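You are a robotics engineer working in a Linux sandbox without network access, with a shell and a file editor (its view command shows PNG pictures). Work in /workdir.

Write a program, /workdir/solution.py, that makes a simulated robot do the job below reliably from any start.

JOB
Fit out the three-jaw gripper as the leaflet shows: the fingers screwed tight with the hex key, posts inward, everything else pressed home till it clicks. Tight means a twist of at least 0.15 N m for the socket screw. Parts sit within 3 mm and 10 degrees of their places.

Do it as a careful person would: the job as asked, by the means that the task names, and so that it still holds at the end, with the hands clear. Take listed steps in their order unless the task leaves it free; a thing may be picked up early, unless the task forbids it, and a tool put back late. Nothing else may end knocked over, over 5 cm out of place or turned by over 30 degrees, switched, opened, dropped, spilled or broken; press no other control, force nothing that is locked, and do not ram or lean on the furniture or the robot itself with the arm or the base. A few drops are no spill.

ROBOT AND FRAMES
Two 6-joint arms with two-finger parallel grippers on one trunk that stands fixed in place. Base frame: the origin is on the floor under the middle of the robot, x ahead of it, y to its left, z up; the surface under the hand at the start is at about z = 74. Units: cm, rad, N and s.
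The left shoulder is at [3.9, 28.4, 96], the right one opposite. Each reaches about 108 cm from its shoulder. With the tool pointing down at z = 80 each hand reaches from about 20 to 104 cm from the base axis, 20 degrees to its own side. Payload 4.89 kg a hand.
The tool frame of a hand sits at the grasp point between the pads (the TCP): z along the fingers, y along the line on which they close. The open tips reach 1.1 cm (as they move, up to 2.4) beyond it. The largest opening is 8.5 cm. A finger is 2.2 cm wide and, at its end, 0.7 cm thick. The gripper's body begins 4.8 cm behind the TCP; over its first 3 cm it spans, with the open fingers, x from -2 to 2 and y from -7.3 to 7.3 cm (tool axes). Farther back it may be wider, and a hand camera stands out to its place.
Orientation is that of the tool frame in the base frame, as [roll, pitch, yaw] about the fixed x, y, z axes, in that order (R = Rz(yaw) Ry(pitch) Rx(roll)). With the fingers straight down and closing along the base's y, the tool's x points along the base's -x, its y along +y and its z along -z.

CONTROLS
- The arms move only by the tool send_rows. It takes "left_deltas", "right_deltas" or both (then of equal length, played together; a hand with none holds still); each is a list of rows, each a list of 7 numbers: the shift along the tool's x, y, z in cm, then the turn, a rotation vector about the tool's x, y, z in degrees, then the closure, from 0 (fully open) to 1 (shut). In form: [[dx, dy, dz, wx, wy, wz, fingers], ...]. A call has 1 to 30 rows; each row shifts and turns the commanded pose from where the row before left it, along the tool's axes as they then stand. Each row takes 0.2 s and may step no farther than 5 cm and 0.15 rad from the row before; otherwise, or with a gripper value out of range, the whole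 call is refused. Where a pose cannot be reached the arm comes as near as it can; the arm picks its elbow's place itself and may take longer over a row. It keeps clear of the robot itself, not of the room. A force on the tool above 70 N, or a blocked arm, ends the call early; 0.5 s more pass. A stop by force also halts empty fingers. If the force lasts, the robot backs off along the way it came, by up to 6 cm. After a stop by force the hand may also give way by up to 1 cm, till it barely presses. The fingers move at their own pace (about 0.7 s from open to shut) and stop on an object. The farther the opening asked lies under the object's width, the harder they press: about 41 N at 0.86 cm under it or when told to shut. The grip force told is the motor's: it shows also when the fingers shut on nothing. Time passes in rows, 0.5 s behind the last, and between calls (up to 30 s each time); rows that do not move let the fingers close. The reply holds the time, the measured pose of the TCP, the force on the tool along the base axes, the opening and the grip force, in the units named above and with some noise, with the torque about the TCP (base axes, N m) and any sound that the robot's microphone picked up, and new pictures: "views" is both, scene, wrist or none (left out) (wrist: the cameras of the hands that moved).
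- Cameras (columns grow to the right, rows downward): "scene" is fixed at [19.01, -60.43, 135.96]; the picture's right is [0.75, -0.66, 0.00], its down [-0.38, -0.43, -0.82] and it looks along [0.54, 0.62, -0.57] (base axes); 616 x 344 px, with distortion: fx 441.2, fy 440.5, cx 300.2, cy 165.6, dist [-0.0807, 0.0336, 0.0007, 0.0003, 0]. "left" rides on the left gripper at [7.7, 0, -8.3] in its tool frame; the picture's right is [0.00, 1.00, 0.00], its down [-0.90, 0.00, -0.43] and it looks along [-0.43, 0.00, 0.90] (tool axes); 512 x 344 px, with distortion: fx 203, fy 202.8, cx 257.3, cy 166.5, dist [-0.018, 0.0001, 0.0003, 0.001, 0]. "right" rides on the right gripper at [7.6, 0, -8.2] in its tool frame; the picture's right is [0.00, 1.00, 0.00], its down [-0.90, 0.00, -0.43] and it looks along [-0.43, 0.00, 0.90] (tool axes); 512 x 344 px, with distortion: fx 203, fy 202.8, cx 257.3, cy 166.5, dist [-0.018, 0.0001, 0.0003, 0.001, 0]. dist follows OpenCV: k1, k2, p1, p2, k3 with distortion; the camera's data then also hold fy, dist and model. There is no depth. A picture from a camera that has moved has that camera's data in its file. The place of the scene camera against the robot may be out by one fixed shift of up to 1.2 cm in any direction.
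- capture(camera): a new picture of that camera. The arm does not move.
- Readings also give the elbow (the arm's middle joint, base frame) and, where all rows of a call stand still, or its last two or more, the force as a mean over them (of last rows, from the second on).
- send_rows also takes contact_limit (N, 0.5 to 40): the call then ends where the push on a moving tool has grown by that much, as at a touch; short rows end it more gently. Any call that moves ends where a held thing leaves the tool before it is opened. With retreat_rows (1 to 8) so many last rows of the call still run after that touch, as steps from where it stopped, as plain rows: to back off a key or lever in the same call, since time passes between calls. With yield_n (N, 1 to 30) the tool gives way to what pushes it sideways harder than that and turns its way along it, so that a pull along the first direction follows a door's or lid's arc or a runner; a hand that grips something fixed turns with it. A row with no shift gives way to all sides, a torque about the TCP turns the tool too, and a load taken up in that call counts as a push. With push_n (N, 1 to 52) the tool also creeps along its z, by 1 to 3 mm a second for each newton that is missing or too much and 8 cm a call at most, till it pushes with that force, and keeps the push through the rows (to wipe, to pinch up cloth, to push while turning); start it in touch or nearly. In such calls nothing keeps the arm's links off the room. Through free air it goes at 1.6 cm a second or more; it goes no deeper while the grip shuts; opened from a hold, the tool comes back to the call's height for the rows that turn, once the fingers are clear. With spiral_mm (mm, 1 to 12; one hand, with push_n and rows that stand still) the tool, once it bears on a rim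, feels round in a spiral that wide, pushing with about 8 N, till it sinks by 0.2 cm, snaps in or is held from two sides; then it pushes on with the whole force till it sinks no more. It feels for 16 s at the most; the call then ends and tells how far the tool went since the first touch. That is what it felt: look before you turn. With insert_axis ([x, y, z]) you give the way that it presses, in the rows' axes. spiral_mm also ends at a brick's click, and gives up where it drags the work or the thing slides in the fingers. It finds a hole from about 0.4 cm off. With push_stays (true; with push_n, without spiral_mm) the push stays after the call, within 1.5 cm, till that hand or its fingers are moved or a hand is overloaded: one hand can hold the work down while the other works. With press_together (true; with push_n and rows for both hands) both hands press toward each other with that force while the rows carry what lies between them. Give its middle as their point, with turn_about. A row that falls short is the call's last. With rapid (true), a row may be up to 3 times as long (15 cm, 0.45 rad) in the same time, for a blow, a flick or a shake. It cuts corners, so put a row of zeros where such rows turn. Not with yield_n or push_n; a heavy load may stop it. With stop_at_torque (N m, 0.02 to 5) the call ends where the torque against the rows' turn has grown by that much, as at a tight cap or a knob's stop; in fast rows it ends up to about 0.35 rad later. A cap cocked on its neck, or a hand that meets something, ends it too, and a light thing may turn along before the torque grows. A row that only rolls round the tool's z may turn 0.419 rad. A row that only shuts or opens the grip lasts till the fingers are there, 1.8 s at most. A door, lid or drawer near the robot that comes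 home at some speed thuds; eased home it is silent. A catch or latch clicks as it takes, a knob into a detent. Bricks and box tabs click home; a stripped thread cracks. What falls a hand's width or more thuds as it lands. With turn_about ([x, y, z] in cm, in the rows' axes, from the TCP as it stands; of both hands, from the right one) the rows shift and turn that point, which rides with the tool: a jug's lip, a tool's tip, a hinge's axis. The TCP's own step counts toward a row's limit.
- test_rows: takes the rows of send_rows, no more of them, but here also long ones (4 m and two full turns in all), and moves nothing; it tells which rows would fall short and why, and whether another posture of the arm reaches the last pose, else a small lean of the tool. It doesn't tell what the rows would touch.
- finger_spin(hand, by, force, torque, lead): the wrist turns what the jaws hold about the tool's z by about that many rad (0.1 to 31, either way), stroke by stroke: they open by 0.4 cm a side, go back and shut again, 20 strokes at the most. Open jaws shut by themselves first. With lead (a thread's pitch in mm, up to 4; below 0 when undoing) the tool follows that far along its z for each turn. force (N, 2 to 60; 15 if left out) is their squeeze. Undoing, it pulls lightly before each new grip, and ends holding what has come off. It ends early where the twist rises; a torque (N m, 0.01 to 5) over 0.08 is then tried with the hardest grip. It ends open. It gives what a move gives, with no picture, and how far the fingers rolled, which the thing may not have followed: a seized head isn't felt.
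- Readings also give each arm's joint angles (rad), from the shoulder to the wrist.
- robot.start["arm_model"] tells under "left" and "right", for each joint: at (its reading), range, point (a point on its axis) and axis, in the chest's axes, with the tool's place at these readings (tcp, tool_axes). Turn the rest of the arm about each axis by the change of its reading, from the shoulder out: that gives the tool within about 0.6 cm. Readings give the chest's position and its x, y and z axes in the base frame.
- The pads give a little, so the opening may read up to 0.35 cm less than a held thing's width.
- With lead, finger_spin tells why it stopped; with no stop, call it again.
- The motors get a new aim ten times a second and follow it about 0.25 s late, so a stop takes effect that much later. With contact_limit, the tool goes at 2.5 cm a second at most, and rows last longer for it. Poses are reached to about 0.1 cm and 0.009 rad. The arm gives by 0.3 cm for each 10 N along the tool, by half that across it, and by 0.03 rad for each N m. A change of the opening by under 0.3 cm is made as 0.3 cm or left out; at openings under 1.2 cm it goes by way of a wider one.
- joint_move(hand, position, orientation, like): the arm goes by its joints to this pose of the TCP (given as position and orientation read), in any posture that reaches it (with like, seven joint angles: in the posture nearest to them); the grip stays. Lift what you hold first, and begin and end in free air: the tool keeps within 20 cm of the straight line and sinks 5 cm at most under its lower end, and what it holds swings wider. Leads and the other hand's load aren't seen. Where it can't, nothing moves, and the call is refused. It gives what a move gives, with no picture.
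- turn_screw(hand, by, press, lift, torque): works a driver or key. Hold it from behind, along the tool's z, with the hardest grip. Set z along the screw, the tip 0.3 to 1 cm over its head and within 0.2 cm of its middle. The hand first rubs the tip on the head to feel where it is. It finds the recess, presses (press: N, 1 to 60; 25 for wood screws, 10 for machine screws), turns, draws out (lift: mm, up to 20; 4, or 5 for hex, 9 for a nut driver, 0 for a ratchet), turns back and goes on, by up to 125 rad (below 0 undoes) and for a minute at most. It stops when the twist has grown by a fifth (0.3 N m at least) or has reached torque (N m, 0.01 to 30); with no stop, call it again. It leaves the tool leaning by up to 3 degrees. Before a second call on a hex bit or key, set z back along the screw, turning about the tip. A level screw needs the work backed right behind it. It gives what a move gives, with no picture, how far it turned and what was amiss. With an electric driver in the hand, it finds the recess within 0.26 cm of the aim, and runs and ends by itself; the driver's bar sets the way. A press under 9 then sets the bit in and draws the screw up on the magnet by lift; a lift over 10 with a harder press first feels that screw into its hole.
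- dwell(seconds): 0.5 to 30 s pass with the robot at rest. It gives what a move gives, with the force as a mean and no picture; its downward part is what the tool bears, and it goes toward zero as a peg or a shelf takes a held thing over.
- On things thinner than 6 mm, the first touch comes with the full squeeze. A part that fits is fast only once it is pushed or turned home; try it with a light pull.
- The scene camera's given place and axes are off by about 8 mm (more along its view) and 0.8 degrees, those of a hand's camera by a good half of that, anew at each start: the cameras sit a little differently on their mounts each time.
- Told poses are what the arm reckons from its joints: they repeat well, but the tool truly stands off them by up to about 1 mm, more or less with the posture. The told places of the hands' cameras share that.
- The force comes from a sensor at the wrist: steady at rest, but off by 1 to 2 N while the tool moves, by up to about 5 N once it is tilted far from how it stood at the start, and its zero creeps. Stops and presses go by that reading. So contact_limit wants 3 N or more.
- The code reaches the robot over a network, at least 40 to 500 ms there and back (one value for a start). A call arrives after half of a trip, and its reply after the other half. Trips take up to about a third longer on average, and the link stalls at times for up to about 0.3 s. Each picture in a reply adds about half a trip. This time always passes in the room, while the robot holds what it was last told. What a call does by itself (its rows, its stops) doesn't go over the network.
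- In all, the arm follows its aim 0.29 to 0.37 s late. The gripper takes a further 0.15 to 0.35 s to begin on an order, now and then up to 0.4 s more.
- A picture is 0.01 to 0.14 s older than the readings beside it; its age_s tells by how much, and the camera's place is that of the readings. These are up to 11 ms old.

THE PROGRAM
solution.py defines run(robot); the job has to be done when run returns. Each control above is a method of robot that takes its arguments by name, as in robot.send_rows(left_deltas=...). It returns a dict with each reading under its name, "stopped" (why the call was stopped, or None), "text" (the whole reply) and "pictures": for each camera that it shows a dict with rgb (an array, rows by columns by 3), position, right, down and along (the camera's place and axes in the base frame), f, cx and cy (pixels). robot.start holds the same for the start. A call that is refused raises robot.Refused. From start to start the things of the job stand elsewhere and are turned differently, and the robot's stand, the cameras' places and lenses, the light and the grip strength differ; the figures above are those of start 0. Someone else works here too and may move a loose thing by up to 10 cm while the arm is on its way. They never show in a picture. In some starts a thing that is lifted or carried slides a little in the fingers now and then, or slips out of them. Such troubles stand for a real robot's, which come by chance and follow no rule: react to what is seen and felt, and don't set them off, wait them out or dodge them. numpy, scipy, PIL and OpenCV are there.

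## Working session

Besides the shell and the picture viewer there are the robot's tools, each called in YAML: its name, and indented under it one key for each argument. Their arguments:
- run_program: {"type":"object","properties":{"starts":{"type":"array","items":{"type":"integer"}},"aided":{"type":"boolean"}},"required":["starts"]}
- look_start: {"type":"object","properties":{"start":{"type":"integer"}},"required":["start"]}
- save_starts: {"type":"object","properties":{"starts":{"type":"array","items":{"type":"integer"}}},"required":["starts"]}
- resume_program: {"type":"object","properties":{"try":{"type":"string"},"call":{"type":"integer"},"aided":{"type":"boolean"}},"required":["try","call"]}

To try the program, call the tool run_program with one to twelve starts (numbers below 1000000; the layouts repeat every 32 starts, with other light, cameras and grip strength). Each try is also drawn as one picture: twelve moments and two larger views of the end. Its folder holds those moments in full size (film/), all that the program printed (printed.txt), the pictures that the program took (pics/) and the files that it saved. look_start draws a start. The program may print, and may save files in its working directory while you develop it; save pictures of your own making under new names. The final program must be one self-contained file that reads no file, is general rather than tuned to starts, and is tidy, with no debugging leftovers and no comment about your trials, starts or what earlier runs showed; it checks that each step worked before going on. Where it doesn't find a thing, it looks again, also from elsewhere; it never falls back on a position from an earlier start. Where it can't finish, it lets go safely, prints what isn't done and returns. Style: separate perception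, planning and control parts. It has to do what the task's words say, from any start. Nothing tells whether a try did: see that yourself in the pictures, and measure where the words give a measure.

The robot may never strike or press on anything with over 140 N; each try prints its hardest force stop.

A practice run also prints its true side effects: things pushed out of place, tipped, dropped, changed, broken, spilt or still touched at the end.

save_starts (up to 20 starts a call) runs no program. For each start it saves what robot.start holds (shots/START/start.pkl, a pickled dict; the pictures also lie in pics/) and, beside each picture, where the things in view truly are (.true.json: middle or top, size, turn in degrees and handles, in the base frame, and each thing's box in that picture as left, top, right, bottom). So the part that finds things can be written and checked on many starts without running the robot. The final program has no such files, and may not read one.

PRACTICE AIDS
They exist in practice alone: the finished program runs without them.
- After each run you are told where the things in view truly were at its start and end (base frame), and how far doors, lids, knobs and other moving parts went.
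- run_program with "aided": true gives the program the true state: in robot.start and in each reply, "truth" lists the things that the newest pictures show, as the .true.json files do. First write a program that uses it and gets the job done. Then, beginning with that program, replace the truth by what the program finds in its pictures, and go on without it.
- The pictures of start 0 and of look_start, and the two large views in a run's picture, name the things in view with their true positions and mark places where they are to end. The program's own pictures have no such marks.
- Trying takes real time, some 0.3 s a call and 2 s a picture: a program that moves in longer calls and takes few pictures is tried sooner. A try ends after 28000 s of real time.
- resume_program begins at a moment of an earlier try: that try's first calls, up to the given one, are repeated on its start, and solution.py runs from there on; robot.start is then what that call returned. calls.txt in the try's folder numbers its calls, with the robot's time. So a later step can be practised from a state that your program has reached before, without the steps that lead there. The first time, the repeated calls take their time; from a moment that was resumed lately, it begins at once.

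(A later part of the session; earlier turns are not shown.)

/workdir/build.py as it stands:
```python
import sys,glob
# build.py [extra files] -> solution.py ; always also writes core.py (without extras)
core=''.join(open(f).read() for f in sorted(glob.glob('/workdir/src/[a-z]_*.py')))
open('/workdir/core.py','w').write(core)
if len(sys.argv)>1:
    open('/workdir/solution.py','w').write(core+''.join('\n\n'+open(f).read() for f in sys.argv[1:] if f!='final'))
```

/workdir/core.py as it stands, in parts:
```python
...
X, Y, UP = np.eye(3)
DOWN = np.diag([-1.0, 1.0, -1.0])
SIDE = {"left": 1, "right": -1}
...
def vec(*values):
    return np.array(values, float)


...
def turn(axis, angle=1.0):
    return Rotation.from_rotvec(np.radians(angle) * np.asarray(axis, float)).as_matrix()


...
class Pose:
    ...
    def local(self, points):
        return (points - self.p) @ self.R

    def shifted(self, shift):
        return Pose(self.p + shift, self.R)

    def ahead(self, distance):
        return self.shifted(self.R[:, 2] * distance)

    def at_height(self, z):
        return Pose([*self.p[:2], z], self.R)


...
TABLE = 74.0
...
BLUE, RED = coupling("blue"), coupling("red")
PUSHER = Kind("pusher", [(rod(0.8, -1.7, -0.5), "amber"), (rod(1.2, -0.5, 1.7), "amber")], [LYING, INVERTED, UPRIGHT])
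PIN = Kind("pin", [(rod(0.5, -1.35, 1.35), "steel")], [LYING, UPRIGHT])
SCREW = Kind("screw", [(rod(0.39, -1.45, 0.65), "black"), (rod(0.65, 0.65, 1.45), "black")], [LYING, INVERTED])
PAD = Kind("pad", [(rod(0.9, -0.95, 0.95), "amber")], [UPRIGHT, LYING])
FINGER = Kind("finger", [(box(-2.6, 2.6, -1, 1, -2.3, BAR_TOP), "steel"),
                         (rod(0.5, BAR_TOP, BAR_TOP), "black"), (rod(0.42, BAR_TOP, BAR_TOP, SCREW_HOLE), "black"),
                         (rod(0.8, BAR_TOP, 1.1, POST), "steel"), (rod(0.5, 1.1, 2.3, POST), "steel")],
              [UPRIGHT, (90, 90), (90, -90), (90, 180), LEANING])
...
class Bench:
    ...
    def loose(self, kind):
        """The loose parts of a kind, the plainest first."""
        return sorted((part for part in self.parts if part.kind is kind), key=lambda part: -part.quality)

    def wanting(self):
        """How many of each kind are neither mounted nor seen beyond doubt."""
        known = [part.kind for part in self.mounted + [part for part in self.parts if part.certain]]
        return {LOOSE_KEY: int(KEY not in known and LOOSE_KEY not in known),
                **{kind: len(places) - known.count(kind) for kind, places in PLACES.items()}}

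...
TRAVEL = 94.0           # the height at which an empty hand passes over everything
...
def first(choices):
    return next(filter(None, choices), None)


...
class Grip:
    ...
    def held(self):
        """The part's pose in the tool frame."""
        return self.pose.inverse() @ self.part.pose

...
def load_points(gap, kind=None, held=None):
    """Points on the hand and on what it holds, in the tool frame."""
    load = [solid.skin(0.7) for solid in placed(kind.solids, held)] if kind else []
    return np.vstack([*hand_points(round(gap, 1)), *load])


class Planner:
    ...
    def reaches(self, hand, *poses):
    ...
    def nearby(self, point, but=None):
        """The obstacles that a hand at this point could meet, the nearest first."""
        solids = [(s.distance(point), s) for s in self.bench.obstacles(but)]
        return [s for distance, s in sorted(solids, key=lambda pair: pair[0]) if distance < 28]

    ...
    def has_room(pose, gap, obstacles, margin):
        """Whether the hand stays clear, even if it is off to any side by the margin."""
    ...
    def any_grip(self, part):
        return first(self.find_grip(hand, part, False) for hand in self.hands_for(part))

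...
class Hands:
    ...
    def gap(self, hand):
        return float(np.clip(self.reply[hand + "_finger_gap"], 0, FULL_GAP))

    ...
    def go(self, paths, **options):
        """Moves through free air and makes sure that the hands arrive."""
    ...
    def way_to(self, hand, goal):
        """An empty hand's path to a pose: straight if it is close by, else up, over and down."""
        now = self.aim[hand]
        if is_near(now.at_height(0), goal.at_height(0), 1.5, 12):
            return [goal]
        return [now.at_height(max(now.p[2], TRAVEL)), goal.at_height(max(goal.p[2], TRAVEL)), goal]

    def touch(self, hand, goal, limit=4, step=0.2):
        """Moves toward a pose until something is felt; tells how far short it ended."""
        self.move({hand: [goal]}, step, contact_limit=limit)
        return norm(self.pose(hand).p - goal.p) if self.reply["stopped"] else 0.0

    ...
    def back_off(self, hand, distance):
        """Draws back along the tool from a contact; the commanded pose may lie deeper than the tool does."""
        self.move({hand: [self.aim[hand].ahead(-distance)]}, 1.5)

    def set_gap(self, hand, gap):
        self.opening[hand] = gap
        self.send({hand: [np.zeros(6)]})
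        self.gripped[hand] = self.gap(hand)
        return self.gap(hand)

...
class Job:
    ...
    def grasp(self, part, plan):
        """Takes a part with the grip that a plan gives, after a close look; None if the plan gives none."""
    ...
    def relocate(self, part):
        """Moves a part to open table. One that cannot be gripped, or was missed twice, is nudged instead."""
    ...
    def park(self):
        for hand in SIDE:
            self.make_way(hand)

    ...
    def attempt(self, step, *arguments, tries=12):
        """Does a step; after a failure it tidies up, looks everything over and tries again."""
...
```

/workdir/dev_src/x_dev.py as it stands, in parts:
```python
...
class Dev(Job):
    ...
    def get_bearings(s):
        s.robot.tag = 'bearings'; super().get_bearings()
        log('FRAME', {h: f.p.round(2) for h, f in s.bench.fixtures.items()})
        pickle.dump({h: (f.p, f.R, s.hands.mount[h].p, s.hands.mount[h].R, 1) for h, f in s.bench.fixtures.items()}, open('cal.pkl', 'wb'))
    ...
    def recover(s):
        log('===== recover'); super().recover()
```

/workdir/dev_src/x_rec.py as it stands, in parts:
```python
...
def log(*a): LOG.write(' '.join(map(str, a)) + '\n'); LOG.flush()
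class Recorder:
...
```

resume_program:
  try: "031_start141"
  call: 726
  aided: true

```text
start 141: the program ran to its end; ended at 2174 s after 161 calls; force stops 0; side effects: none; picture: runs/035_start141/film.png
truly, at the start (base frame, cm): gripper finger middle [48.4, -19.5, 76.3], turned -69.0 degrees; gripper finger middle [29.5, -20.2, 76.3], turned -180.0 degrees; gripper finger middle [40.8, -16.6, 76.3], turned -121.0 degrees; brass pusher middle [51.3, 32.2, 75.2], turned 54.0 degrees; blue air coupling middle [39.2, 37.5, 74.8], turned 31.0 degrees; red air coupling middle [45.9, 7.5, 74.8], turned 2.0 degrees; dowel pin middle [27.9, -6.7, 74.5], turned 143.0 degrees; dowel pin middle [61.8, 28.7, 74.5], turned -172.0 degrees; dowel pin middle [56.5, 22.4, 74.5], turned -135.0 degrees; socket screw middle [29.1, -1.7, 74.5], turned 106.0 degrees; socket screw middle [33.8, 3.7, 74.5], turned 81.0 degrees; socket screw middle [54.9, -16.2, 74.5], turned 111.0 degrees; orange finger pad middle [33.7, -2.7, 74.9], turned 173.0 degrees; orange finger pad middle [50.1, -40.5, 74.9], turned -6.0 degrees; orange finger pad middle [31.7, -14.7, 74.9], turned 155.0 degrees; gripper leaflet middle [73.1, -4.1, 87.3], turned -81.0 degrees
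truly, at the end (base frame, cm): gripper finger middle [52.0, -3.0, 83.7], turned 1.0 degrees; gripper finger middle [45.2, -7.0, 83.7], turned -120.0 degrees; gripper finger middle [45.3, 0.9, 83.7], turned 120.0 degrees; brass pusher middle [47.5, -3.0, 81.9], turned -48.0 degrees; blue air coupling middle [39.6, -0.6, 78.6], turned 91.0 degrees; red air coupling middle [39.6, -5.4, 78.6], turned 134.0 degrees; dowel pin middle [45.3, 0.9, 81.3], turned -118.0 degrees; dowel pin middle [52.0, -3.0, 81.3], turned -38.0 degrees; socket screw middle [44.5, 2.3, 81.9], turned -136.0 degrees; socket screw middle [44.5, -8.3, 81.9], turned 103.0 degrees; socket screw middle [53.6, -3.0, 81.9], turned -105.0 degrees; orange finger pad middle [32.1, -15.7, 74.9], turned -38.0 degrees; orange finger pad middle [50.4, -3.0, 85.6], turned 6.0 degrees; orange finger pad middle [46.1, -0.5, 85.6], turned 160.0 degrees; key holder middle [36.9, -33.9, 76.2], turned -101.0 degrees; tee-handle hex key middle [36.8, -33.9, 79.5], turned -10.0 degrees
```

```bash
cd /workdir; d=$(ls -d runs/* | tail -1); echo $d; head -4 $d/log.txt | cut -c1-200; grep "^G\|Trace" $d/log.txt; grep -o "g[0-9.]*/[1-9][0-9.]*" $d/log.txt | cut -d/ -f1 | sort | uniq -c
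```

```text
runs/035_start141
#1  t=1968.8 {'contact_limit': 4} | r[15] [32.39, -15.93, 76.88] lean[0.0, 0.1] yaw29.7 F[0.4, -0.8, 0.9] Tz0.02 g3.4/0.1 
#2  t=1970.4 {} | r[1] [32.38, -15.93, 76.88] lean[0.0, 0.1] yaw29.7 F[0.7, -0.7, 0.5] Tz0.02 g1.81/38.8 
#3  t=1971.8 {} | r[1] [32.38, -15.93, 76.88] lean[0.0, 0.1] yaw29.7 F[0.4, -0.8, 0.8] Tz0.02 g3.36/0.1 
#4 capture t=None {'camera': 'right'} PIC0 
G 0 1.81 [([32.3, -16.0, 74.9], 0, -35.0)]
G 5 1.76 [([32.2, -16.0, 74.9], 0, -34.0)]
G 10 1.81 [([32.2, -16.0, 74.9], 0, -34.0)]
G 15 1.81 [([32.2, -16.0, 74.9], 0, -36.0)]
G 20 1.76 [([32.2, -16.0, 74.9], 0, -36.0)]
G 25 1.76 [([32.1, -15.9, 74.9], 0, -38.0)]
G 30 1.81 [([32.1, -15.8, 74.9], 0, -40.0)]
G 35 1.81 [([32.1, -15.8, 74.9], 0, -39.0)]
G 40 1.76 [([32.0, -15.8, 74.9], 0, -39.0)]
G 45 1.76 [([32.1, -15.8, 74.9], 0, -39.0)]
     26 g1.76
     24 g1.81
```

```bash
cd /workdir; ls runs | tail -3; diff -r src_v5 src; cat dev_src/x_drop.py | head -50
```

```text
032_start9
034_start141
035_start141
diff -r src_v5/a_base.py src/a_base.py
272a273
> PEDESTAL = box(0, 18, -55, 55, 70, 80)      # the top of the robot's own stand, in the base frame
diff -r src_v5/b_see.py src/b_see.py
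355c355
<         """The table, the wall at its left, the stores behind, and the leaflet."""
---
>         """The table, the wall at its left, the stores behind, the leaflet, and the robot's stand."""
360c360
<                 *self.leaflet]
---
>                 *self.leaflet, PEDESTAL]
diff -r src_v5/c_plan.py src/c_plan.py
71c71
<         """Points along the arm from the elbow to the hand with the tool at a pose; None if that is out of reach."""
---
>         """Points along the arm from the shoulder to the hand with the tool at a pose; None if it is out of reach."""
84c84
<         if norm((points[3] - points[0])[:2]) < 15.5 or min(points[5, 0], goal.p[0]) < 23:
---
>         if norm((points[3] - points[0])[:2]) < 15.5:
89c89
<         return np.vstack([np.linspace(a, b, 6) for a, b in zip(points[2:], points[3:])])
---
>         return np.vstack([np.linspace(a, b, 6) for a, b in zip(points, points[1:])])
266c266
<         if ready and not part.usable or not 22 < norm(part.pose.p[:2] - self.arms[hand].points[0, :2]) < 95:
---
>         if ready and not part.usable or not 14 < norm(part.pose.p[:2] - self.arms[hand].points[0, :2]) < 95:
307c307,308
<             if room.min() > room[0] - 0.15 and room[-1] > room[0] + 0.5:
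---
>             inside = bench.frame.local(centre + NUDGE * towards(course))[0] - bench.front
>             if room.min() > room[0] - 0.15 and room[-1] > room[0] + 0.5 and inside > 4:
diff -r src_v5/e_job.py src/e_job.py
169a170
>         failed = [] if kind is KEY else self.planner.failed
170a172
>         failed.append(grip.pose)    # until the fingers have closed on the part
181a184
>         failed.pop()
190,191d192
<         if grip.part.kind is not KEY:
<             self.planner.failed.append(grip.pose)
def run(robot):
    robot = Recorder(robot); job = Dev(robot); H = job.hands
    rng = np.random.default_rng(int(abs(robot.start['left_position'][0]) * 100))
    try:
        job.get_bearings(); B, P = job.bench, job.planner
        todo = [p for k in (FINGER, PAD, PUSHER, BLUE, RED, SCREW, PIN, KEY) for p in [q for q in B.parts if q.kind is k][:3 if k in (FINGER, PAD) else 1]]
        for i, part in enumerate(todo):
            try:
                kind = part.kind
                grip = job.grasp(part, (lambda p: P.find_grip('right', p, True)) if kind is KEY else P.any_grip)
                if grip is None: continue
                hand = grip.hand
                spots = [s for s in P.open_spots(hand) if B.frame.local(s)[0] > -19] or P.open_spots(hand)
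                spot = spots[rng.integers(min(12, len(spots)))]
                lean = (rng.uniform(-55, 30), rng.uniform(-30, 30)) if i % 2 else (0, 0)
                z = rng.uniform(84, 93) + 5 * (kind is KEY)
                H.travel(hand, Pose([*spot[:2], z], tool(free_yaw(hand, spot) + 45 * SIDE[hand], *lean)))
                H.set_gap(hand, H.gap(hand) + 1.0); del job.held[hand]; H.headway[hand] = TRAVEL
                robot.tag = 'dropped'; H.opening[hand] = FULL_GAP
                H.look({hand: [Pose([*spot[:2], 99], tool(free_yaw(hand, spot)))]})
                known = [p.pose.p for p in B.parts]
                new = [t for t in robot.truth if kind_of(t) is kind and min(norm(vec(*t['centre']) - k) for k in known) > 0.7]
                log('DROP', kind.name, 'from', np.round(B.frame.local(vec(*spot[:2], z)), 1), np.round(lean), [(np.round(B.frame.local(vec(*t['centre'])), 1), t['tilt'], t['yaw']) for t in new])
                for t in new[:1]:
                    B.parts.append(Part(kind, Pose(t['centre']), 0.5))
            except job.troubles as e:
                log('PRINT', e); job.held.clear(); job.recover()
        robot.tag = 'search'; hub = B.frame.p; seen = []
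        for v in (job.survey(hub), job.circle('left', hub, 90.5)): pass
        robot.tag = 'close'
        for part in [p for p in B.parts if p.quality == 0.5]:
            for hand in P.hands_for(part):
                pose = Pose(part.pose.p + 9.5 * UP, tool(free_yaw(hand, part.pose.p) + rng.uniform(-90, 90)))
                if P.reaches(hand, pose) and P.has_room(pose, 4, P.nearby(pose.p, part), 1):
                    job.make_way(hand); H.opening[hand] = 4; H.look({hand: H.way_to(hand, pose)}); break
    except Exception:
        log(traceback.format_exc())
```

```bash
cd /workdir; cat > dev_src/x_edge.py <<'E'
def run(robot):
    robot = Recorder(robot); job = Dev(robot); H = job.hands
    rng = np.random.default_rng(int(abs(robot.start['left_position'][0]) * 100))
    try:
        job.get_bearings(); B, P = job.bench, job.planner
        kinds = [PIN, SCREW, FINGER, PAD, PUSHER, BLUE, PAD]; rng.shuffle(kinds)
        for kind in kinds[:3]:
            try:
                part = first(p for p in B.loose(kind) if P.any_grip(p))
                grip = part and job.grasp(part, P.any_grip)
                if not grip: continue
                hand = grip.hand; held = job.held[hand][1]; gap = H.gap(hand) + 1.0
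                for n in range(4000):
                    if n % 400 == 0:
                        spot = vec(B.frame.p[0] + B.front + rng.uniform(1.0, 2.5) + (kind is FINGER), SIDE[hand] * rng.uniform(12, 44), TABLE)
                    R = turn(UP, rng.uniform(0, 360)) @ turn(X, rng.uniform(-35, 35) * (kind is not FINGER)) @ turn(Y, rng.uniform(-35, 35)) @ DOWN
                    if kind.lies and abs((R @ held.R)[2, 2]) > 0.25: continue
                    turned = Pose(R=R); points = turned @ load_points(gap, kind, held)
                    pose = turned.shifted(spot - vec(*(turned @ held.p)[:2], points[:, 2].min()))
                    ob = P.nearby(spot)
                    if P.reaches(hand, pose, pose.ahead(-6), pose.at_height(TRAVEL)) and all(P.has_room(q, gap, ob, 0.4) for q in (pose.shifted(0.5 * UP), pose.ahead(-6), pose.shifted(5 * UP))): break
                else:
                    job.recover(); continue
                H.go({hand: H.way_to(hand, pose.at_height(TRAVEL)) + [pose.shifted(3 * UP)]}); H.touch(hand, pose.shifted(-UP), 4, 0.3)
                H.set_gap(hand, gap); del job.held[hand]; H.back_off(hand, 6)
                log('DROP', kind.name, spot.round(1), 'front', round(B.frame.p[0] + B.front, 1))
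            except job.troubles as e:
                log('PRINT scenario', e); job.recover()
            def edge(): return [p for p in B.loose(kind) if B.frame.local(p.pose.p)[0] < B.front + 3.6]
            def clear():
                log('EDGE', [(p.kind.name, round(p.quality, 2), p.pose.p.round(1).tolist(), p.posture) for p in edge()], 'wanting', [k.name for k, n in B.wanting().items() if n])
                for _ in range(4):
                    if edge(): job.relocate(edge()[0])
            job.upset = True
            log('RESULT', kind.name, job.attempt(clear, tries=5), len(edge()))
        job.park()
    except Exception:
        log(traceback.format_exc())
E
python3 build.py dev_src/x_rec.py dev_src/x_dev.py dev_src/x_edge.py
```

```text
(no output)
```

run_program:
  starts: [2,7,9,11,13,22,28,29,4,27]
  aided: true

```text
start 2: the program ran to its end; ended at 400 s after 107 calls; force stops 0; side effects: none; picture: runs/036_start2/film.png
truly, at the start (base frame, cm): gripper finger middle [54.8, -10.6, 76.3], turned 149.0 degrees; gripper finger middle [38.9, -12.5, 76.3], turned 111.0 degrees; gripper finger middle [57.7, -21.4, 76.3], turned 106.0 degrees; brass pusher middle [35.3, 7.7, 75.2], turned 40.0 degrees; blue air coupling middle [49.3, 34.5, 74.8], turned 79.0 degrees; red air coupling middle [25.9, 20.1, 74.8], turned 13.0 degrees; dowel pin middle [29.3, 11.1, 74.5], turned 2.0 degrees; dowel pin middle [57.1, 39.7, 74.5], turned 67.0 degrees; dowel pin middle [56.9, -2.3, 74.5], turned 24.0 degrees; socket screw middle [51.7, 11.0, 74.5], turned 91.0 degrees; socket screw middle [57.9, 21.0, 74.5], turned 37.0 degrees; socket screw middle [25.4, 4.1, 74.5], turned 156.0 degrees; orange finger pad middle [52.7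, -24.4, 74.9], turned 167.0 degrees; orange finger pad middle [48.9, -23.7, 74.9], turned 5.0 degrees; orange finger pad middle [46.1, -17.1, 74.9], turned 174.0 degrees; tee-handle hex key middle [41.5, -35.3, 79.5], turned 3.0 degrees
truly, at the end (base frame, cm): gripper finger middle [54.8, -10.6, 76.3], turned 149.0 degrees; gripper finger middle [38.9, -12.5, 76.3], turned 111.0 degrees; gripper finger middle [57.7, -21.4, 76.3], turned 106.0 degrees; blue air coupling middle [32.1, -18.8, 74.8], turned 132.0 degrees; red air coupling middle [25.9, 20.1, 74.8], turned 13.0 degrees; dowel pin middle [29.3, 11.1, 74.5], turned 2.0 degrees; dowel pin middle [56.9, -2.3, 74.5], turned 24.0 degrees; socket screw middle [25.4, 4.1, 74.5], turned 156.0 degrees; orange finger pad middle [52.7, -24.4, 74.9], turned 167.0 degrees; orange finger pad middle [48.9, -23.7, 74.9], turned 5.0 degrees; orange finger pad middle [47.3, -16.1, 74.9], turned -70.0 degrees; tee-handle hex key middle [41.5, -35.3, 79.5], turned 3.0 degrees; key holder middle [41.5, -35.3, 76.2], turned -87.0 degrees; coupling holder middle [38.0, 25.8, 74.6], turned -90.0 degrees; stores carton middle [78.9, 32.8, 77.9], turned -87.0 degrees; stores carton middle [78.5, -46.3, 77.8], turned -91.0 degrees

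start 7: the program ran to its end; ended at 499 s after 108 calls; force stops 0; side effects: none; picture: runs/036_start7/film.png
truly, at the start (base frame, cm): gripper finger middle [27.3, 1.3, 76.3], turned -83.0 degrees; gripper finger middle [45.3, -15.1, 76.3], turned -65.0 degrees; gripper finger middle [50.6, -23.1, 76.3], turned -170.0 degrees; brass pusher middle [28.6, 25.3, 75.2], turned -44.0 degrees; blue air coupling middle [55.5, 35.9, 74.8], turned 146.0 degrees; red air coupling middle [33.1, 32.3, 74.8], turned -66.0 degrees; dowel pin middle [45.2, 10.5, 75.1], turned 109.0 degrees; dowel pin middle [49.2, -10.1, 74.5], turned -7.0 degrees; dowel pin middle [48.3, 34.1, 74.5], turned 45.0 degrees; socket screw middle [30.8, -4.2, 74.5], turned -150.0 degrees; socket screw middle [62.0, 29.1, 74.5], turned -36.0 degrees; socket screw middle [59.7, -14.0, 74.5], turned -14.0 degrees; orange finger pad middle [41.6, -25.5, 74.9], turned -129.0 degrees; orange finger pad middle [33.2, -9.1, 74.9], turned 38.0 degrees; orange finger pad middle [28.3, -12.3, 74.9], turned -132.0 degrees; screw holder middle [49.0, 23.5, 74.8], turned -90.0 degrees
truly, at the end (base frame, cm): gripper finger middle [27.3, 1.3, 76.3], turned -83.0 degrees; gripper finger middle [45.3, -15.1, 76.3], turned -65.0 degrees; gripper finger middle [50.6, -23.1, 76.3], turned -170.0 degrees; brass pusher middle [28.6, 25.3, 75.2], turned -44.0 degrees; blue air coupling middle [55.5, 35.9, 74.8], turned 146.0 degrees; red air coupling middle [33.1, 32.3, 74.8], turned -66.0 degrees; dowel pin middle [45.2, 10.5, 75.1], turned 109.0 degrees; dowel pin middle [49.2, -10.1, 74.5], turned -7.0 degrees; dowel pin middle [21.2, 17.0, 74.5], turned 152.0 degrees; socket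 screw middle [37.1, -16.1, 74.5], turned -102.0 degrees; socket screw middle [59.7, -14.0, 74.5], turned -14.0 degrees; orange finger pad middle [41.6, -25.5, 74.9], turned -129.0 degrees; orange finger pad middle [30.1, -11.4, 74.9], turned 5.0 degrees; orange finger pad middle [28.2, -12.3, 74.9], turned -132.0 degrees; screw holder middle [49.0, 23.5, 74.8], turned -90.0 degrees; coupling holder middle [38.0, 25.8, 74.6], turned -90.0 degrees

start 9: the program ran to its end; ended at 359 s after 92 calls; force stops 0; side effects: none; picture: runs/036_start9/film.png
truly, at the start (base frame, cm): gripper finger middle [46.8, -29.1, 76.3], turned -93.0 degrees; gripper finger middle [56.6, -38.2, 76.3], turned 24.0 degrees; gripper finger middle [43.6, -22.0, 76.3], turned 160.0 degrees; brass pusher middle [32.6, -13.8, 75.2], turned 133.0 degrees; blue air coupling middle [39.8, -15.0, 74.8], turned 33.0 degrees; red air coupling middle [56.0, 15.9, 74.8], turned -97.0 degrees; dowel pin middle [30.4, 10.8, 74.5], turned 92.0 degrees; dowel pin middle [57.5, 32.9, 74.5], turned -9.0 degrees; dowel pin middle [48.7, -14.1, 74.5], turned 94.0 degrees; socket screw middle [62.1, 27.1, 74.5], turned 123.0 degrees; socket screw middle [53.7, -16.5, 74.5], turned 110.0 degrees; socket screw middle [38.6, -9.8, 75.3], turned 59.0 degrees; orange finger pad middle [31.1, -19.0, 74.9], turned 161.0 degrees; orange finger pad middle [57.2, -10.6, 74.9], turned -104.0 degrees; orange finger pad middle [46.8, -15.8, 74.9], turned 13.0 degrees; tee-handle hex key middle [38.5, -37.7, 79.5], turned -4.0 degrees
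truly, at the end (base frame, cm): gripper finger middle [46.8, -29.1, 76.3], turned -93.0 degrees; gripper finger middle [56.6, -38.2, 76.3], turned 24.0 degrees; gripper finger middle [43.6, -22.0, 76.3], turned 160.0 degrees; brass pusher middle [36.4, -18.2, 75.2], turned 31.0 degrees; blue air coupling middle [39.8, -15.0, 74.8], turned 33.0 degrees; red air coupling middle [56.0, 15.9, 74.8], turned -97.0 degrees; dowel pin middle [30.4, 10.8, 74.5], turned 92.0 degrees; dowel pin middle [57.5, 32.9, 74.5], turned -9.0 degrees; dowel pin middle [48.7, -14.1, 74.5], turned 94.0 degrees; socket screw middle [62.1, 27.1, 74.5], turned 123.0 degrees; socket screw middle [53.7, -16.5, 74.5], turned 110.0 degrees; socket screw middle [38.6, -9.8, 75.3], turned 59.0 degrees; orange finger pad middle [31.1, -19.0, 74.9], turned 161.0 degrees; orange finger pad middle [54.9, -25.5, 74.9], turned -1.0 degrees; orange finger pad middle [33.9, -26.9, 74.9], turned -10.0 degrees; tee-handle hex key middle [38.5, -37.7, 79.5], turned -4.0 degrees

start 11: the program ran to its end; ended at 526 s after 113 calls; force stops 0; side effects: none; picture: runs/036_start11/film.png
truly, at the start (base frame, cm): gripper finger middle [49.3, -15.8, 76.3], turned -126.0 degrees; gripper finger middle [41.4, -26.2, 76.3], turned -121.0 degrees; gripper finger middle [34.0, -26.6, 76.3], turned -154.0 degrees; brass pusher middle [47.9, 33.8, 75.2], turned -79.0 degrees; blue air coupling middle [33.5, -6.1, 74.8], turned 21.0 degrees; red air coupling middle [29.0, 9.2, 74.8], turned -110.0 degrees; dowel pin middle [36.6, 35.5, 74.5], turned -42.0 degrees; dowel pin middle [56.1, 13.6, 74.5], turned -23.0 degrees; dowel pin middle [37.3, -18.6, 74.5], turned 130.0 degrees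; socket screw middle [60.8, -4.9, 74.5], turned 32.0 degrees; socket screw middle [38.3, 29.6, 74.5], turned 56.0 degrees; socket screw middle [25.7, -2.1, 74.5], turned -156.0 degrees; orange finger pad middle [55.5, -21.4, 74.9], turned 26.0 degrees; orange finger pad middle [59.9, 5.3, 74.9], turned 24.0 degrees; orange finger pad middle [26.4, -11.7, 74.9], turned -95.0 degrees; gripper leaflet middle [73.9, -3.1, 87.3], turned -87.0 degrees
truly, at the end (base frame, cm): gripper finger middle [49.3, -15.8, 76.3], turned -126.0 degrees; gripper finger middle [41.4, -26.2, 76.3], turned -121.0 degrees; gripper finger middle [34.0, -26.6, 76.3], turned -154.0 degrees; blue air coupling middle [48.8, -30.9, 74.8], turned -2.0 degrees; red air coupling middle [29.0, 9.2, 74.8], turned -110.0 degrees; dowel pin middle [36.6, 35.5, 74.5], turned -42.0 degrees; dowel pin middle [21.1, 34.3, 74.5], turned 178.0 degrees; dowel pin middle [37.3, -18.6, 74.5], turned 130.0 degrees; socket screw middle [60.8, -4.9, 74.5], turned 32.0 degrees; socket screw middle [38.3, 29.6, 74.5], turned 56.0 degrees; socket screw middle [25.7, -2.1, 74.5], turned -156.0 degrees; orange finger pad middle [55.5, -21.4, 74.9], turned 26.0 degrees; orange finger pad middle [36.9, 10.5, 74.9], turned 84.0 degrees; orange finger pad middle [26.4, -11.7, 74.9], turned -95.0 degrees; tee-handle hex key middle [43.9, -38.2, 79.5], turned -32.0 degrees; key holder middle [43.9, -38.2, 76.2], turned -122.0 degrees

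start 13: the program ran to its end; ended at 469 s after 106 calls; force stops 0; side effects: gr pad on the floor; picture: runs/036_start13/film.png
truly, at the start (base frame, cm): gripper finger middle [48.4, -19.5, 76.3], turned -69.0 degrees; gripper finger middle [29.5, -20.2, 76.3], turned -180.0 degrees; gripper finger middle [40.8, -16.6, 76.3], turned -121.0 degrees; brass pusher middle [51.3, 32.2, 75.2], turned 54.0 degrees; blue air coupling middle [39.2, 37.5, 74.8], turned 31.0 degrees; red air coupling middle [45.9, 7.5, 74.8], turned 2.0 degrees; dowel pin middle [27.9, -6.7, 74.5], turned 143.0 degrees; dowel pin middle [61.8, 28.7, 74.5], turned -172.0 degrees; dowel pin middle [56.5, 22.4, 74.5], turned -135.0 degrees; socket screw middle [29.1, -1.7, 74.5], turned 106.0 degrees; socket screw middle [33.8, 3.7, 74.5], turned 81.0 degrees; socket screw middle [54.9, -16.2, 74.5], turned 111.0 degrees; orange finger pad middle [33.7, -2.7, 74.9], turned 173.0 degrees; orange finger pad middle [50.1, -40.5, 74.9], turned -6.0 degrees; orange finger pad middle [31.7, -14.7, 74.9], turned 155.0 degrees; gripper leaflet middle [73.1, -4.1, 87.3], turned -81.0 degrees
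truly, at the end (base frame, cm): gripper finger middle [47.4, -21.0, 76.3], turned 10.0 degrees; gripper finger middle [29.5, -20.2, 76.3], turned -180.0 degrees; gripper finger middle [40.8, -16.6, 76.3], turned -121.0 degrees; blue air coupling middle [35.4, 10.6, 74.8], turned 163.0 degrees; dowel pin middle [27.9, -6.7, 74.5], turned 143.0 degrees; socket screw middle [29.1, -1.7, 74.5], turned 106.0 degrees; socket screw middle [33.8, 3.7, 74.5], turned 81.0 degrees; socket screw middle [54.9, -16.2, 74.5], turned 111.0 degrees; orange finger pad middle [33.7, -2.7, 74.9], turned 173.0 degrees; orange finger pad middle [50.1, -40.5, 74.9], turned -6.0 degrees; orange finger pad middle [33.9, -29.4, 0.9], turned 81.0 degrees; tee-handle hex key middle [37.0, -33.9, 79.5], turned -11.0 degrees; key holder middle [37.0, -33.9, 76.2], turned -101.0 degrees; screw holder middle [49.0, 18.5, 74.8], turned -90.0 degrees; coupling holder middle [38.0, 20.8, 74.6], turned -90.0 degrees; stores carton middle [79.2, 44.0, 78.9], turned -88.0 degrees

start 22: the program ran to its end; ended at 314 s after 79 calls; force stops 0; side effects: gr pad is still touched; picture: runs/036_start22/film.png
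truly, at the start (base frame, cm): gripper finger middle [44.5, -15.3, 76.3], turned 65.0 degrees; gripper finger middle [27.5, -2.5, 76.3], turned -159.0 degrees; gripper finger middle [44.1, -31.3, 76.3], turned 87.0 degrees; brass pusher middle [56.6, 6.8, 75.2], turned 7.0 degrees; blue air coupling middle [39.8, 13.9, 74.8], turned -176.0 degrees; red air coupling middle [37.3, 35.0, 74.8], turned -29.0 degrees; dowel pin middle [34.5, 14.4, 74.5], turned 88.0 degrees; dowel pin middle [31.0, 28.9, 74.5], turned 179.0 degrees; dowel pin middle [57.1, 0.7, 74.5], turned 146.0 degrees; socket screw middle [26.0, 10.4, 74.5], turned 127.0 degrees; socket screw middle [57.1, 18.1, 74.5], turned 9.0 degrees; socket screw middle [31.3, 8.0, 74.5], turned 61.0 degrees; orange finger pad middle [50.7, -23.0, 74.9], turned 168.0 degrees; orange finger pad middle [31.4, -14.9, 74.9], turned 32.0 degrees; orange finger pad middle [53.0, -18.1, 74.9], turned 148.0 degrees; screw holder middle [49.0, 23.5, 74.8], turned -90.0 degrees
truly, at the end (base frame, cm): gripper finger middle [44.5, -15.3, 76.3], turned 65.0 degrees; gripper finger middle [44.1, -31.3, 76.3], turned 87.0 degrees; brass pusher middle [56.6, 6.8, 75.2], turned 7.0 degrees; blue air coupling middle [33.3, 16.9, 74.8], turned -173.0 degrees; red air coupling middle [37.3, 35.0, 74.8], turned -29.0 degrees; dowel pin middle [34.5, 14.4, 74.5], turned 88.0 degrees; dowel pin middle [21.7, 20.3, 74.5], turned -54.0 degrees; dowel pin middle [57.1, 0.7, 74.5], turned 146.0 degrees; socket screw middle [26.0, 10.4, 74.5], turned 127.0 degrees; socket screw middle [57.1, 18.1, 74.5], turned 9.0 degrees; socket screw middle [31.3, 8.0, 74.5], turned 61.0 degrees; orange finger pad middle [47.4, -45.9, 100.2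], turned -43.0 degrees; orange finger pad middle [31.4, -14.9, 74.9], turned 32.0 degrees; orange finger pad middle [53.0, -18.1, 74.9], turned 148.0 degrees; tee-handle hex key middle [34.9, -34.9, 79.5], turned 16.0 degrees; screw holder middle [49.0, 23.5, 74.8], turned -90.0 degrees

start 28: the program ran to its end; ended at 612 s after 132 calls; force stops 0; side effects: gr pad on the floor; picture: runs/036_start28/film.png
truly, at the start (base frame, cm): gripper finger middle [56.8, 8.4, 76.3], turned 179.0 degrees; gripper finger middle [45.2, -16.5, 76.3], turned -1.0 degrees; gripper finger middle [35.3, -15.2, 76.3], turned -48.0 degrees; brass pusher middle [49.3, 7.1, 75.2], turned -47.0 degrees; blue air coupling middle [32.0, 8.5, 74.8], turned -92.0 degrees; red air coupling middle [53.5, 28.7, 74.8], turned -165.0 degrees; dowel pin middle [40.1, 10.5, 74.5], turned 123.0 degrees; dowel pin middle [60.1, 31.3, 74.5], turned -52.0 degrees; dowel pin middle [44.7, 36.0, 74.5], turned 23.0 degrees; socket screw middle [36.8, 30.2, 74.5], turned -134.0 degrees; socket screw middle [57.8, -7.8, 74.5], turned 138.0 degrees; socket screw middle [24.6, 16.0, 74.5], turned 172.0 degrees; orange finger pad middle [33.7, -1.2, 74.9], turned 164.0 degrees; orange finger pad middle [31.3, -7.6, 74.9], turned 169.0 degrees; orange finger pad middle [49.6, -21.4, 74.9], turned -144.0 degrees; tee-handle hex key middle [53.8, -33.6, 79.5], turned 11.0 degrees
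truly, at the end (base frame, cm): gripper finger middle [22.7, 18.8, 76.3], turned 136.0 degrees; gripper finger middle [45.2, -16.5, 76.3], turned -1.0 degrees; gripper finger middle [35.3, -15.2, 76.3], turned -48.0 degrees; brass pusher middle [49.3, 7.1, 75.2], turned -47.0 degrees; blue air coupling middle [32.0, 8.5, 74.8], turned -92.0 degrees; red air coupling middle [53.5, 28.7, 74.8], turned -165.0 degrees; dowel pin middle [40.1, 10.5, 74.5], turned 123.0 degrees; dowel pin middle [60.1, 31.3, 74.5], turned -52.0 degrees; dowel pin middle [44.7, 36.0, 74.5], turned 23.0 degrees; socket screw middle [54.8, -17.9, 74.5], turned 78.0 degrees; socket screw middle [57.8, -7.8, 74.5], turned 138.0 degrees; socket screw middle [32.6, -24.0, 74.5], turned 63.0 degrees; orange finger pad middle [33.7, -1.2, 74.9], turned 164.0 degrees; orange finger pad middle [31.3, -7.6, 74.9], turned 169.0 degrees; tee-handle hex key middle [53.8, -33.6, 79.5], turned 11.0 degrees; key holder middle [53.8, -33.6, 76.2], turned -79.0 degrees

start 29: the program ran to its end; ended at 435 s after 92 calls; force stops 0; side effects: none; picture: runs/036_start29/film.png
truly, at the start (base frame, cm): gripper finger middle [48.8, -32.4, 76.3], turned 50.0 degrees; gripper finger middle [34.4, -30.3, 76.3], turned -166.0 degrees; gripper finger middle [50.5, -9.5, 76.3], turned -11.0 degrees; brass pusher middle [25.7, -5.5, 75.2], turned -138.0 degrees; blue air coupling middle [55.7, 13.6, 74.8], turned -72.0 degrees; red air coupling middle [41.6, 30.3, 74.8], turned -63.0 degrees; dowel pin middle [40.8, 17.4, 74.5], turned -166.0 degrees; dowel pin middle [40.8, -9.9, 74.5], turned -58.0 degrees; dowel pin middle [29.3, 14.9, 74.5], turned 165.0 degrees; socket screw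 middle [49.8, 9.5, 75.3], turned 159.0 degrees; socket screw middle [26.7, 7.7, 74.5], turned -153.0 degrees; socket screw middle [42.4, 37.4, 74.5], turned 42.0 degrees; orange finger pad middle [34.7, 12.1, 74.9], turned -31.0 degrees; orange finger pad middle [34.5, -10.7, 74.9], turned -28.0 degrees; orange finger pad middle [32.3, -4.7, 74.9], turned 82.0 degrees; tee-handle hex key middle [40.7, -22.1, 79.5], turned -9.0 degrees
truly, at the end (base frame, cm): gripper finger middle [48.8, -32.4, 76.3], turned 50.0 degrees; gripper finger middle [34.4, -30.3, 76.3], turned -166.0 degrees; gripper finger middle [50.5, -9.5, 76.3], turned -11.0 degrees; brass pusher middle [25.7, -5.5, 75.2], turned -138.0 degrees; blue air coupling middle [22.2, 26.3, 74.8], turned -86.0 degrees; red air coupling middle [41.6, 30.3, 74.8], turned -63.0 degrees; dowel pin middle [40.8, 17.4, 74.5], turned -166.0 degrees; dowel pin middle [40.8, -9.9, 74.5], turned -58.0 degrees; dowel pin middle [29.3, 14.9, 74.5], turned 165.0 degrees; socket screw middle [49.8, 9.5, 75.3], turned 159.0 degrees; socket screw middle [26.7, 7.7, 74.5], turned -153.0 degrees; socket screw middle [42.4, 37.4, 74.5], turned 42.0 degrees; orange finger pad middle [55.0, -18.9, 74.9], turned -46.0 degrees; orange finger pad middle [34.5, -10.7, 74.9], turned -28.0 degrees; orange finger pad middle [32.3, -4.7, 74.9], turned 82.0 degrees; screw holder middle [49.0, 23.5, 74.8], turned -90.0 degrees

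start 4: the program ran to its end; ended at 392 s after 109 calls; force stops 0; side effects: none; picture: runs/036_start4/film.png
truly, at the start (base frame, cm): gripper finger middle [57.8, -36.9, 76.3], turned -81.0 degrees; gripper finger middle [34.9, -18.4, 76.3], turned 176.0 degrees; gripper finger middle [34.7, -6.3, 76.3], turned -109.0 degrees; brass pusher middle [46.3, -15.3, 75.2], turned 106.0 degrees; blue air coupling middle [45.6, 34.2, 74.8], turned 76.0 degrees; red air coupling middle [38.1, 3.2, 74.8], turned -50.0 degrees; dowel pin middle [31.8, 29.3, 74.5], turned -73.0 degrees; dowel pin middle [46.5, 9.9, 74.5], turned 133.0 degrees; dowel pin middle [59.6, 3.4, 75.3], turned -90.0 degrees; socket screw middle [58.1, 33.0, 74.5], turned 89.0 degrees; socket screw middle [48.2, 28.6, 74.5], turned -9.0 degrees; socket screw middle [64.4, 24.0, 74.5], turned -107.0 degrees; orange finger pad middle [66.4, -31.1, 74.9], turned 175.0 degrees; orange finger pad middle [39.3, -4.0, 74.9], turned -123.0 degrees; orange finger pad middle [48.6, -32.4, 74.9], turned 152.0 degrees; tee-handle hex key middle [38.5, -28.9, 79.5], turned -28.0 degrees
truly, at the end (base frame, cm): gripper finger middle [33.1, 10.5, 76.3], turned -131.0 degrees; gripper finger middle [34.9, -18.4, 76.3], turned 176.0 degrees; gripper finger middle [34.7, -6.3, 76.3], turned -109.0 degrees; brass pusher middle [46.3, -15.3, 75.2], turned 106.0 degrees; blue air coupling middle [45.6, 34.2, 74.8], turned 76.0 degrees; red air coupling middle [38.1, 3.2, 74.8], turned -50.0 degrees; dowel pin middle [31.8, 29.3, 74.5], turned -73.0 degrees; dowel pin middle [46.5, 9.9, 74.5], turned 133.0 degrees; socket screw middle [58.1, 33.0, 74.5], turned 89.0 degrees; socket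 screw middle [48.2, 28.6, 74.5], turned -9.0 degrees; socket screw middle [32.8, 21.0, 74.5], turned -133.0 degrees; orange finger pad middle [66.4, -31.1, 74.9], turned 175.0 degrees; orange finger pad middle [39.3, -4.0, 74.9], turned -123.0 degrees; orange finger pad middle [55.6, -18.0, 74.9], turned 61.0 degrees; tee-handle hex key middle [38.5, -28.9, 79.5], turned -28.0 degrees; coupling holder middle [43.0, 20.8, 74.6], turned -90.0 degrees

start 27: the program ran to its end; ended at 600 s after 130 calls; force stops 0; side effects: none; picture: runs/036_start27/film.png
truly, at the start (base frame, cm): gripper finger middle [52.9, -21.1, 76.3], turned 13.0 degrees; gripper finger middle [62.2, -13.8, 76.3], turned -107.0 degrees; gripper finger middle [42.5, -18.5, 76.3], turned 80.0 degrees; brass pusher middle [31.7, -0.9, 75.2], turned 178.0 degrees; blue air coupling middle [30.7, 5.6, 74.8], turned -108.0 degrees; red air coupling middle [48.0, 31.2, 74.8], turned -58.0 degrees; dowel pin middle [57.3, 9.1, 74.5], turned 3.0 degrees; dowel pin middle [57.3, -11.6, 75.0], turned -66.0 degrees; dowel pin middle [37.8, 3.1, 74.5], turned -94.0 degrees; socket screw middle [64.0, 30.5, 74.5], turned 178.0 degrees; socket screw middle [32.1, 22.0, 74.5], turned 157.0 degrees; socket screw middle [60.0, 26.1, 74.5], turned 128.0 degrees; orange finger pad middle [44.8, 8.6, 74.9], turned 117.0 degrees; orange finger pad middle [62.8, -2.4, 74.9], turned 166.0 degrees; orange finger pad middle [61.6, 3.0, 74.9], turned -6.0 degrees; screw holder middle [54.0, 18.5, 74.8], turned -90.0 degrees
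truly, at the end (base frame, cm): gripper finger middle [52.9, -21.1, 76.3], turned 13.0 degrees; gripper finger middle [62.2, -13.8, 76.3], turned -107.0 degrees; gripper finger middle [42.5, -18.5, 76.3], turned 80.0 degrees; brass pusher middle [34.4, -5.9, 75.2], turned 124.0 degrees; blue air coupling middle [30.7, 5.6, 74.8], turned -108.0 degrees; red air coupling middle [48.0, 31.2, 74.8], turned -58.0 degrees; dowel pin middle [34.4, 13.4, 74.5], turned -116.0 degrees; dowel pin middle [57.3, -11.6, 75.0], turned -66.0 degrees; socket screw middle [64.0, 30.5, 74.5], turned 178.0 degrees; socket screw middle [32.1, 22.0, 74.5], turned 157.0 degrees; orange finger pad middle [62.8, -2.4, 74.9], turned 166.0 degrees; orange finger pad middle [34.4, -15.0, 74.9], turned 169.0 degrees; tee-handle hex key middle [56.4, -39.8, 79.5], turned -35.0 degrees; key holder middle [56.4, -39.8, 76.2], turned -125.0 degrees; coupling holder middle [43.0, 20.8, 74.6], turned -90.0 degrees; screw holder middle [54.0, 18.5, 74.8], turned -90.0 degrees
```

```bash
cd /workdir; d=$(ls -d runs/* | tail -1 | cut -d_ -f1); grep -E "DROP|EDGE|RESULT|PRINT|Traceback" ${d}_start*/log.txt | sed 's/runs\/0.._start//; s/\/log.txt//; s/np.float64//g' | cut -c1-170
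```

```text
11:DROP blue coupling [ 23.3 -41.6  74. ] front 21.0
11:EDGE [('blue coupling', (0.3), [22.3, -42.4, 74.8], (90, 0))] wanting []
11:PRINT Trouble: the blue coupling slipped from the fingers
11:EDGE [] wanting []
11:RESULT blue coupling True 0
11:DROP pin [22.3 34.1 74. ] front 21.0
11:EDGE [] wanting ['pin']
11:RESULT pin True 0
11:DROP pad [22.9 37.3 74. ] front 21.0
11:EDGE [('pad', (0.5), [22.0, 36.6, 75.0], (0, 0))] wanting ['pin']
11:RESULT pad True 0
13:DROP finger [ 23.9 -25.3  74. ] front 21.0
13:EDGE [('finger', (0.44), [24.2, -25.2, 76.3], (0, 0))] wanting []
13:RESULT finger True 0
13:DROP pad [ 22.1 -29.2  74. ] front 21.0
13:EDGE [] wanting ['pad']
13:RESULT pad True 0
13:DROP blue coupling [22.3 12.8 74. ] front 21.0
13:EDGE [('blue coupling', (0.27), [21.9, 12.8, 74.8], (90, 0))] wanting ['pad']
13:RESULT blue coupling True 0
2:DROP pad [ 23.  -28.8  74. ] front 21.0
2:EDGE [('pad', (0.52), [22.4, -29.6, 75.0], (0, 0))] wanting []
2:RESULT pad True 0
2:DROP pad [ 22.6 -43.7  74. ] front 21.0
2:EDGE [('pad', (0.47), [21.8, -43.1, 75.0], (0, 0))] wanting []
2:RESULT pad True 0
2:DROP blue coupling [22.3 34.  74. ] front 21.0
2:EDGE [('blue coupling', (0.25), [21.9, 34.2, 74.8], (90, 0))] wanting []
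2:RESULT blue coupling True 0
22:PRINT scenario a move was stopped (stopped in row 19 (left hand): the held thing left the tool; the commanded pose is now the measured one)
22:EDGE [] wanting []
22:RESULT blue coupling True 0
22:DROP pad [ 22.  -19.5  74. ] front 21.0
22:EDGE [('pad', (0.57), [23.5, -20.2, 74.9], (90, 0))] wanting []
22:PRINT Trouble: there is no room to lay the pad down
22:PRINT Trouble: there is no room to lay the pad down
22:PRINT Trouble: there is no room to lay the pad down
22:PRINT Trouble: there is no room to lay the pad down
22:PRINT Trouble: there is no room to lay the pad down
22:RESULT pad False 0
22:DROP pin [23.3 17.7 74. ] front 21.0
22:PRINT Trouble: there is no room to lay the pad down
22:PRINT Trouble: there is no room to lay the pad down
22:PRINT Trouble: there is no room to lay the pad down
22:PRINT Trouble: there is no room to lay the pad down
22:PRINT Trouble: there is no room to lay the pad down
22:RESULT pin False 0
27:DROP pusher [ 28.5 -20.5  74. ] front 26.0
27:EDGE [('pusher', (0.51), [28.6, -20.2, 75.2], (90, 0))] wanting []
27:RESULT pusher True 0
27:DROP pin [28.2 22.4 74. ] front 26.0
27:EDGE [('pin', (0.4), [27.6, 22.0, 74.5], (90, 0))] wanting []
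27:RESULT pin True 0
27:DROP pad [27.2 39.  74. ] front 26.0
27:EDGE [('pad', (0.47), [26.8, 40.0, 75.0], (0, 0))] wanting []
27:RESULT pad True 0
28:DROP pad [ 22.2 -27.5  74. ] front 21.0
28:EDGE [] wanting ['pad']
28:RESULT pad True 0
28:DROP screw [23.  18.5 74. ] front 21.0
28:EDGE [('screw', (0.44), [22.6, 18.7, 74.6], (90, 0)), ('screw', (0.42), [24.5, 16.0, 74.6], (90, 0))] wanting ['pad']
28:PRINT Trouble: the screw is not where it was seen
28:EDGE [('screw', (0.42), [24.5, 16.0, 74.6], (90, 0))] wanting ['pad']
28:RESULT screw True 0
28:DROP finger [23.3 18.2 74. ] front 21.0
28:EDGE [] wanting ['finger', 'pad']
28:RESULT finger True 0
29:DROP pad [22.4 27.  74. ] front 21.0
29:EDGE [('pad', (0.52), [22.4, 27.3, 75.0], (0, 0))] wanting ['screw']
29:RESULT pad True 0
29:PRINT scenario the pin is not where it was seen
29:EDGE [] wanting []
29:RESULT pin True 0
29:DROP blue coupling [22.6 26.6 74. ] front 21.0
29:EDGE [] wanting ['blue coupling', 'screw']
29:RESULT blue coupling True 0
4:DROP pad [ 28.1 -39.4  74. ] front 26.1
4:EDGE [('pad', (0.5), [28.0, -38.5, 75.0], (0, 0))] wanting []
4:RESULT pad True 0
4:DROP finger [ 29.3 -22.   74. ] front 26.1
4:EDGE [('finger', (0.37), [29.2, -21.8, 76.3], (0, 0))] wanting []
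4:RESULT finger True 0
4:DROP screw [27.9 19.1 74. ] front 26.1
4:EDGE [('screw', (0.43), [27.9, 19.2, 74.6], (90, 0))] wanting []
4:RESULT screw True 0
7:DROP pin [22.  16.6 74. ] front 21.0
7:EDGE [] wanting ['pin']
7:RESULT pin True 0
7:DROP screw [ 22.8 -18.1  74. ] front 21.0
7:EDGE [('screw', (0.43), [22.6, -18.2, 74.6], (90, 0))] wanting ['pin']
7:RESULT screw True 0
7:PRINT scenario a move was stopped (stopped in row 11 (right hand): the held thing left the tool; the commanded pose is now the measured one)
7:EDGE [] wanting ['pin', 'pad']
7:RESULT pad True 0
9:DROP pad [ 22.7 -30.7  74. ] front 21.0
9:EDGE [('pad', (0.45), [22.0, -31.0, 75.0], (0, 0))] wanting []
9:RESULT pad True 0
9:PRINT scenario the pusher slid down in the fingers
9:EDGE [] wanting []
9:RESULT pusher True 0
9:DROP pad [ 23.  -34.2  74. ] front 21.0
9:EDGE [('pad', (0.53), [22.6, -34.7, 75.0], (0, 0))] wanting []
9:RESULT pad True 0
```

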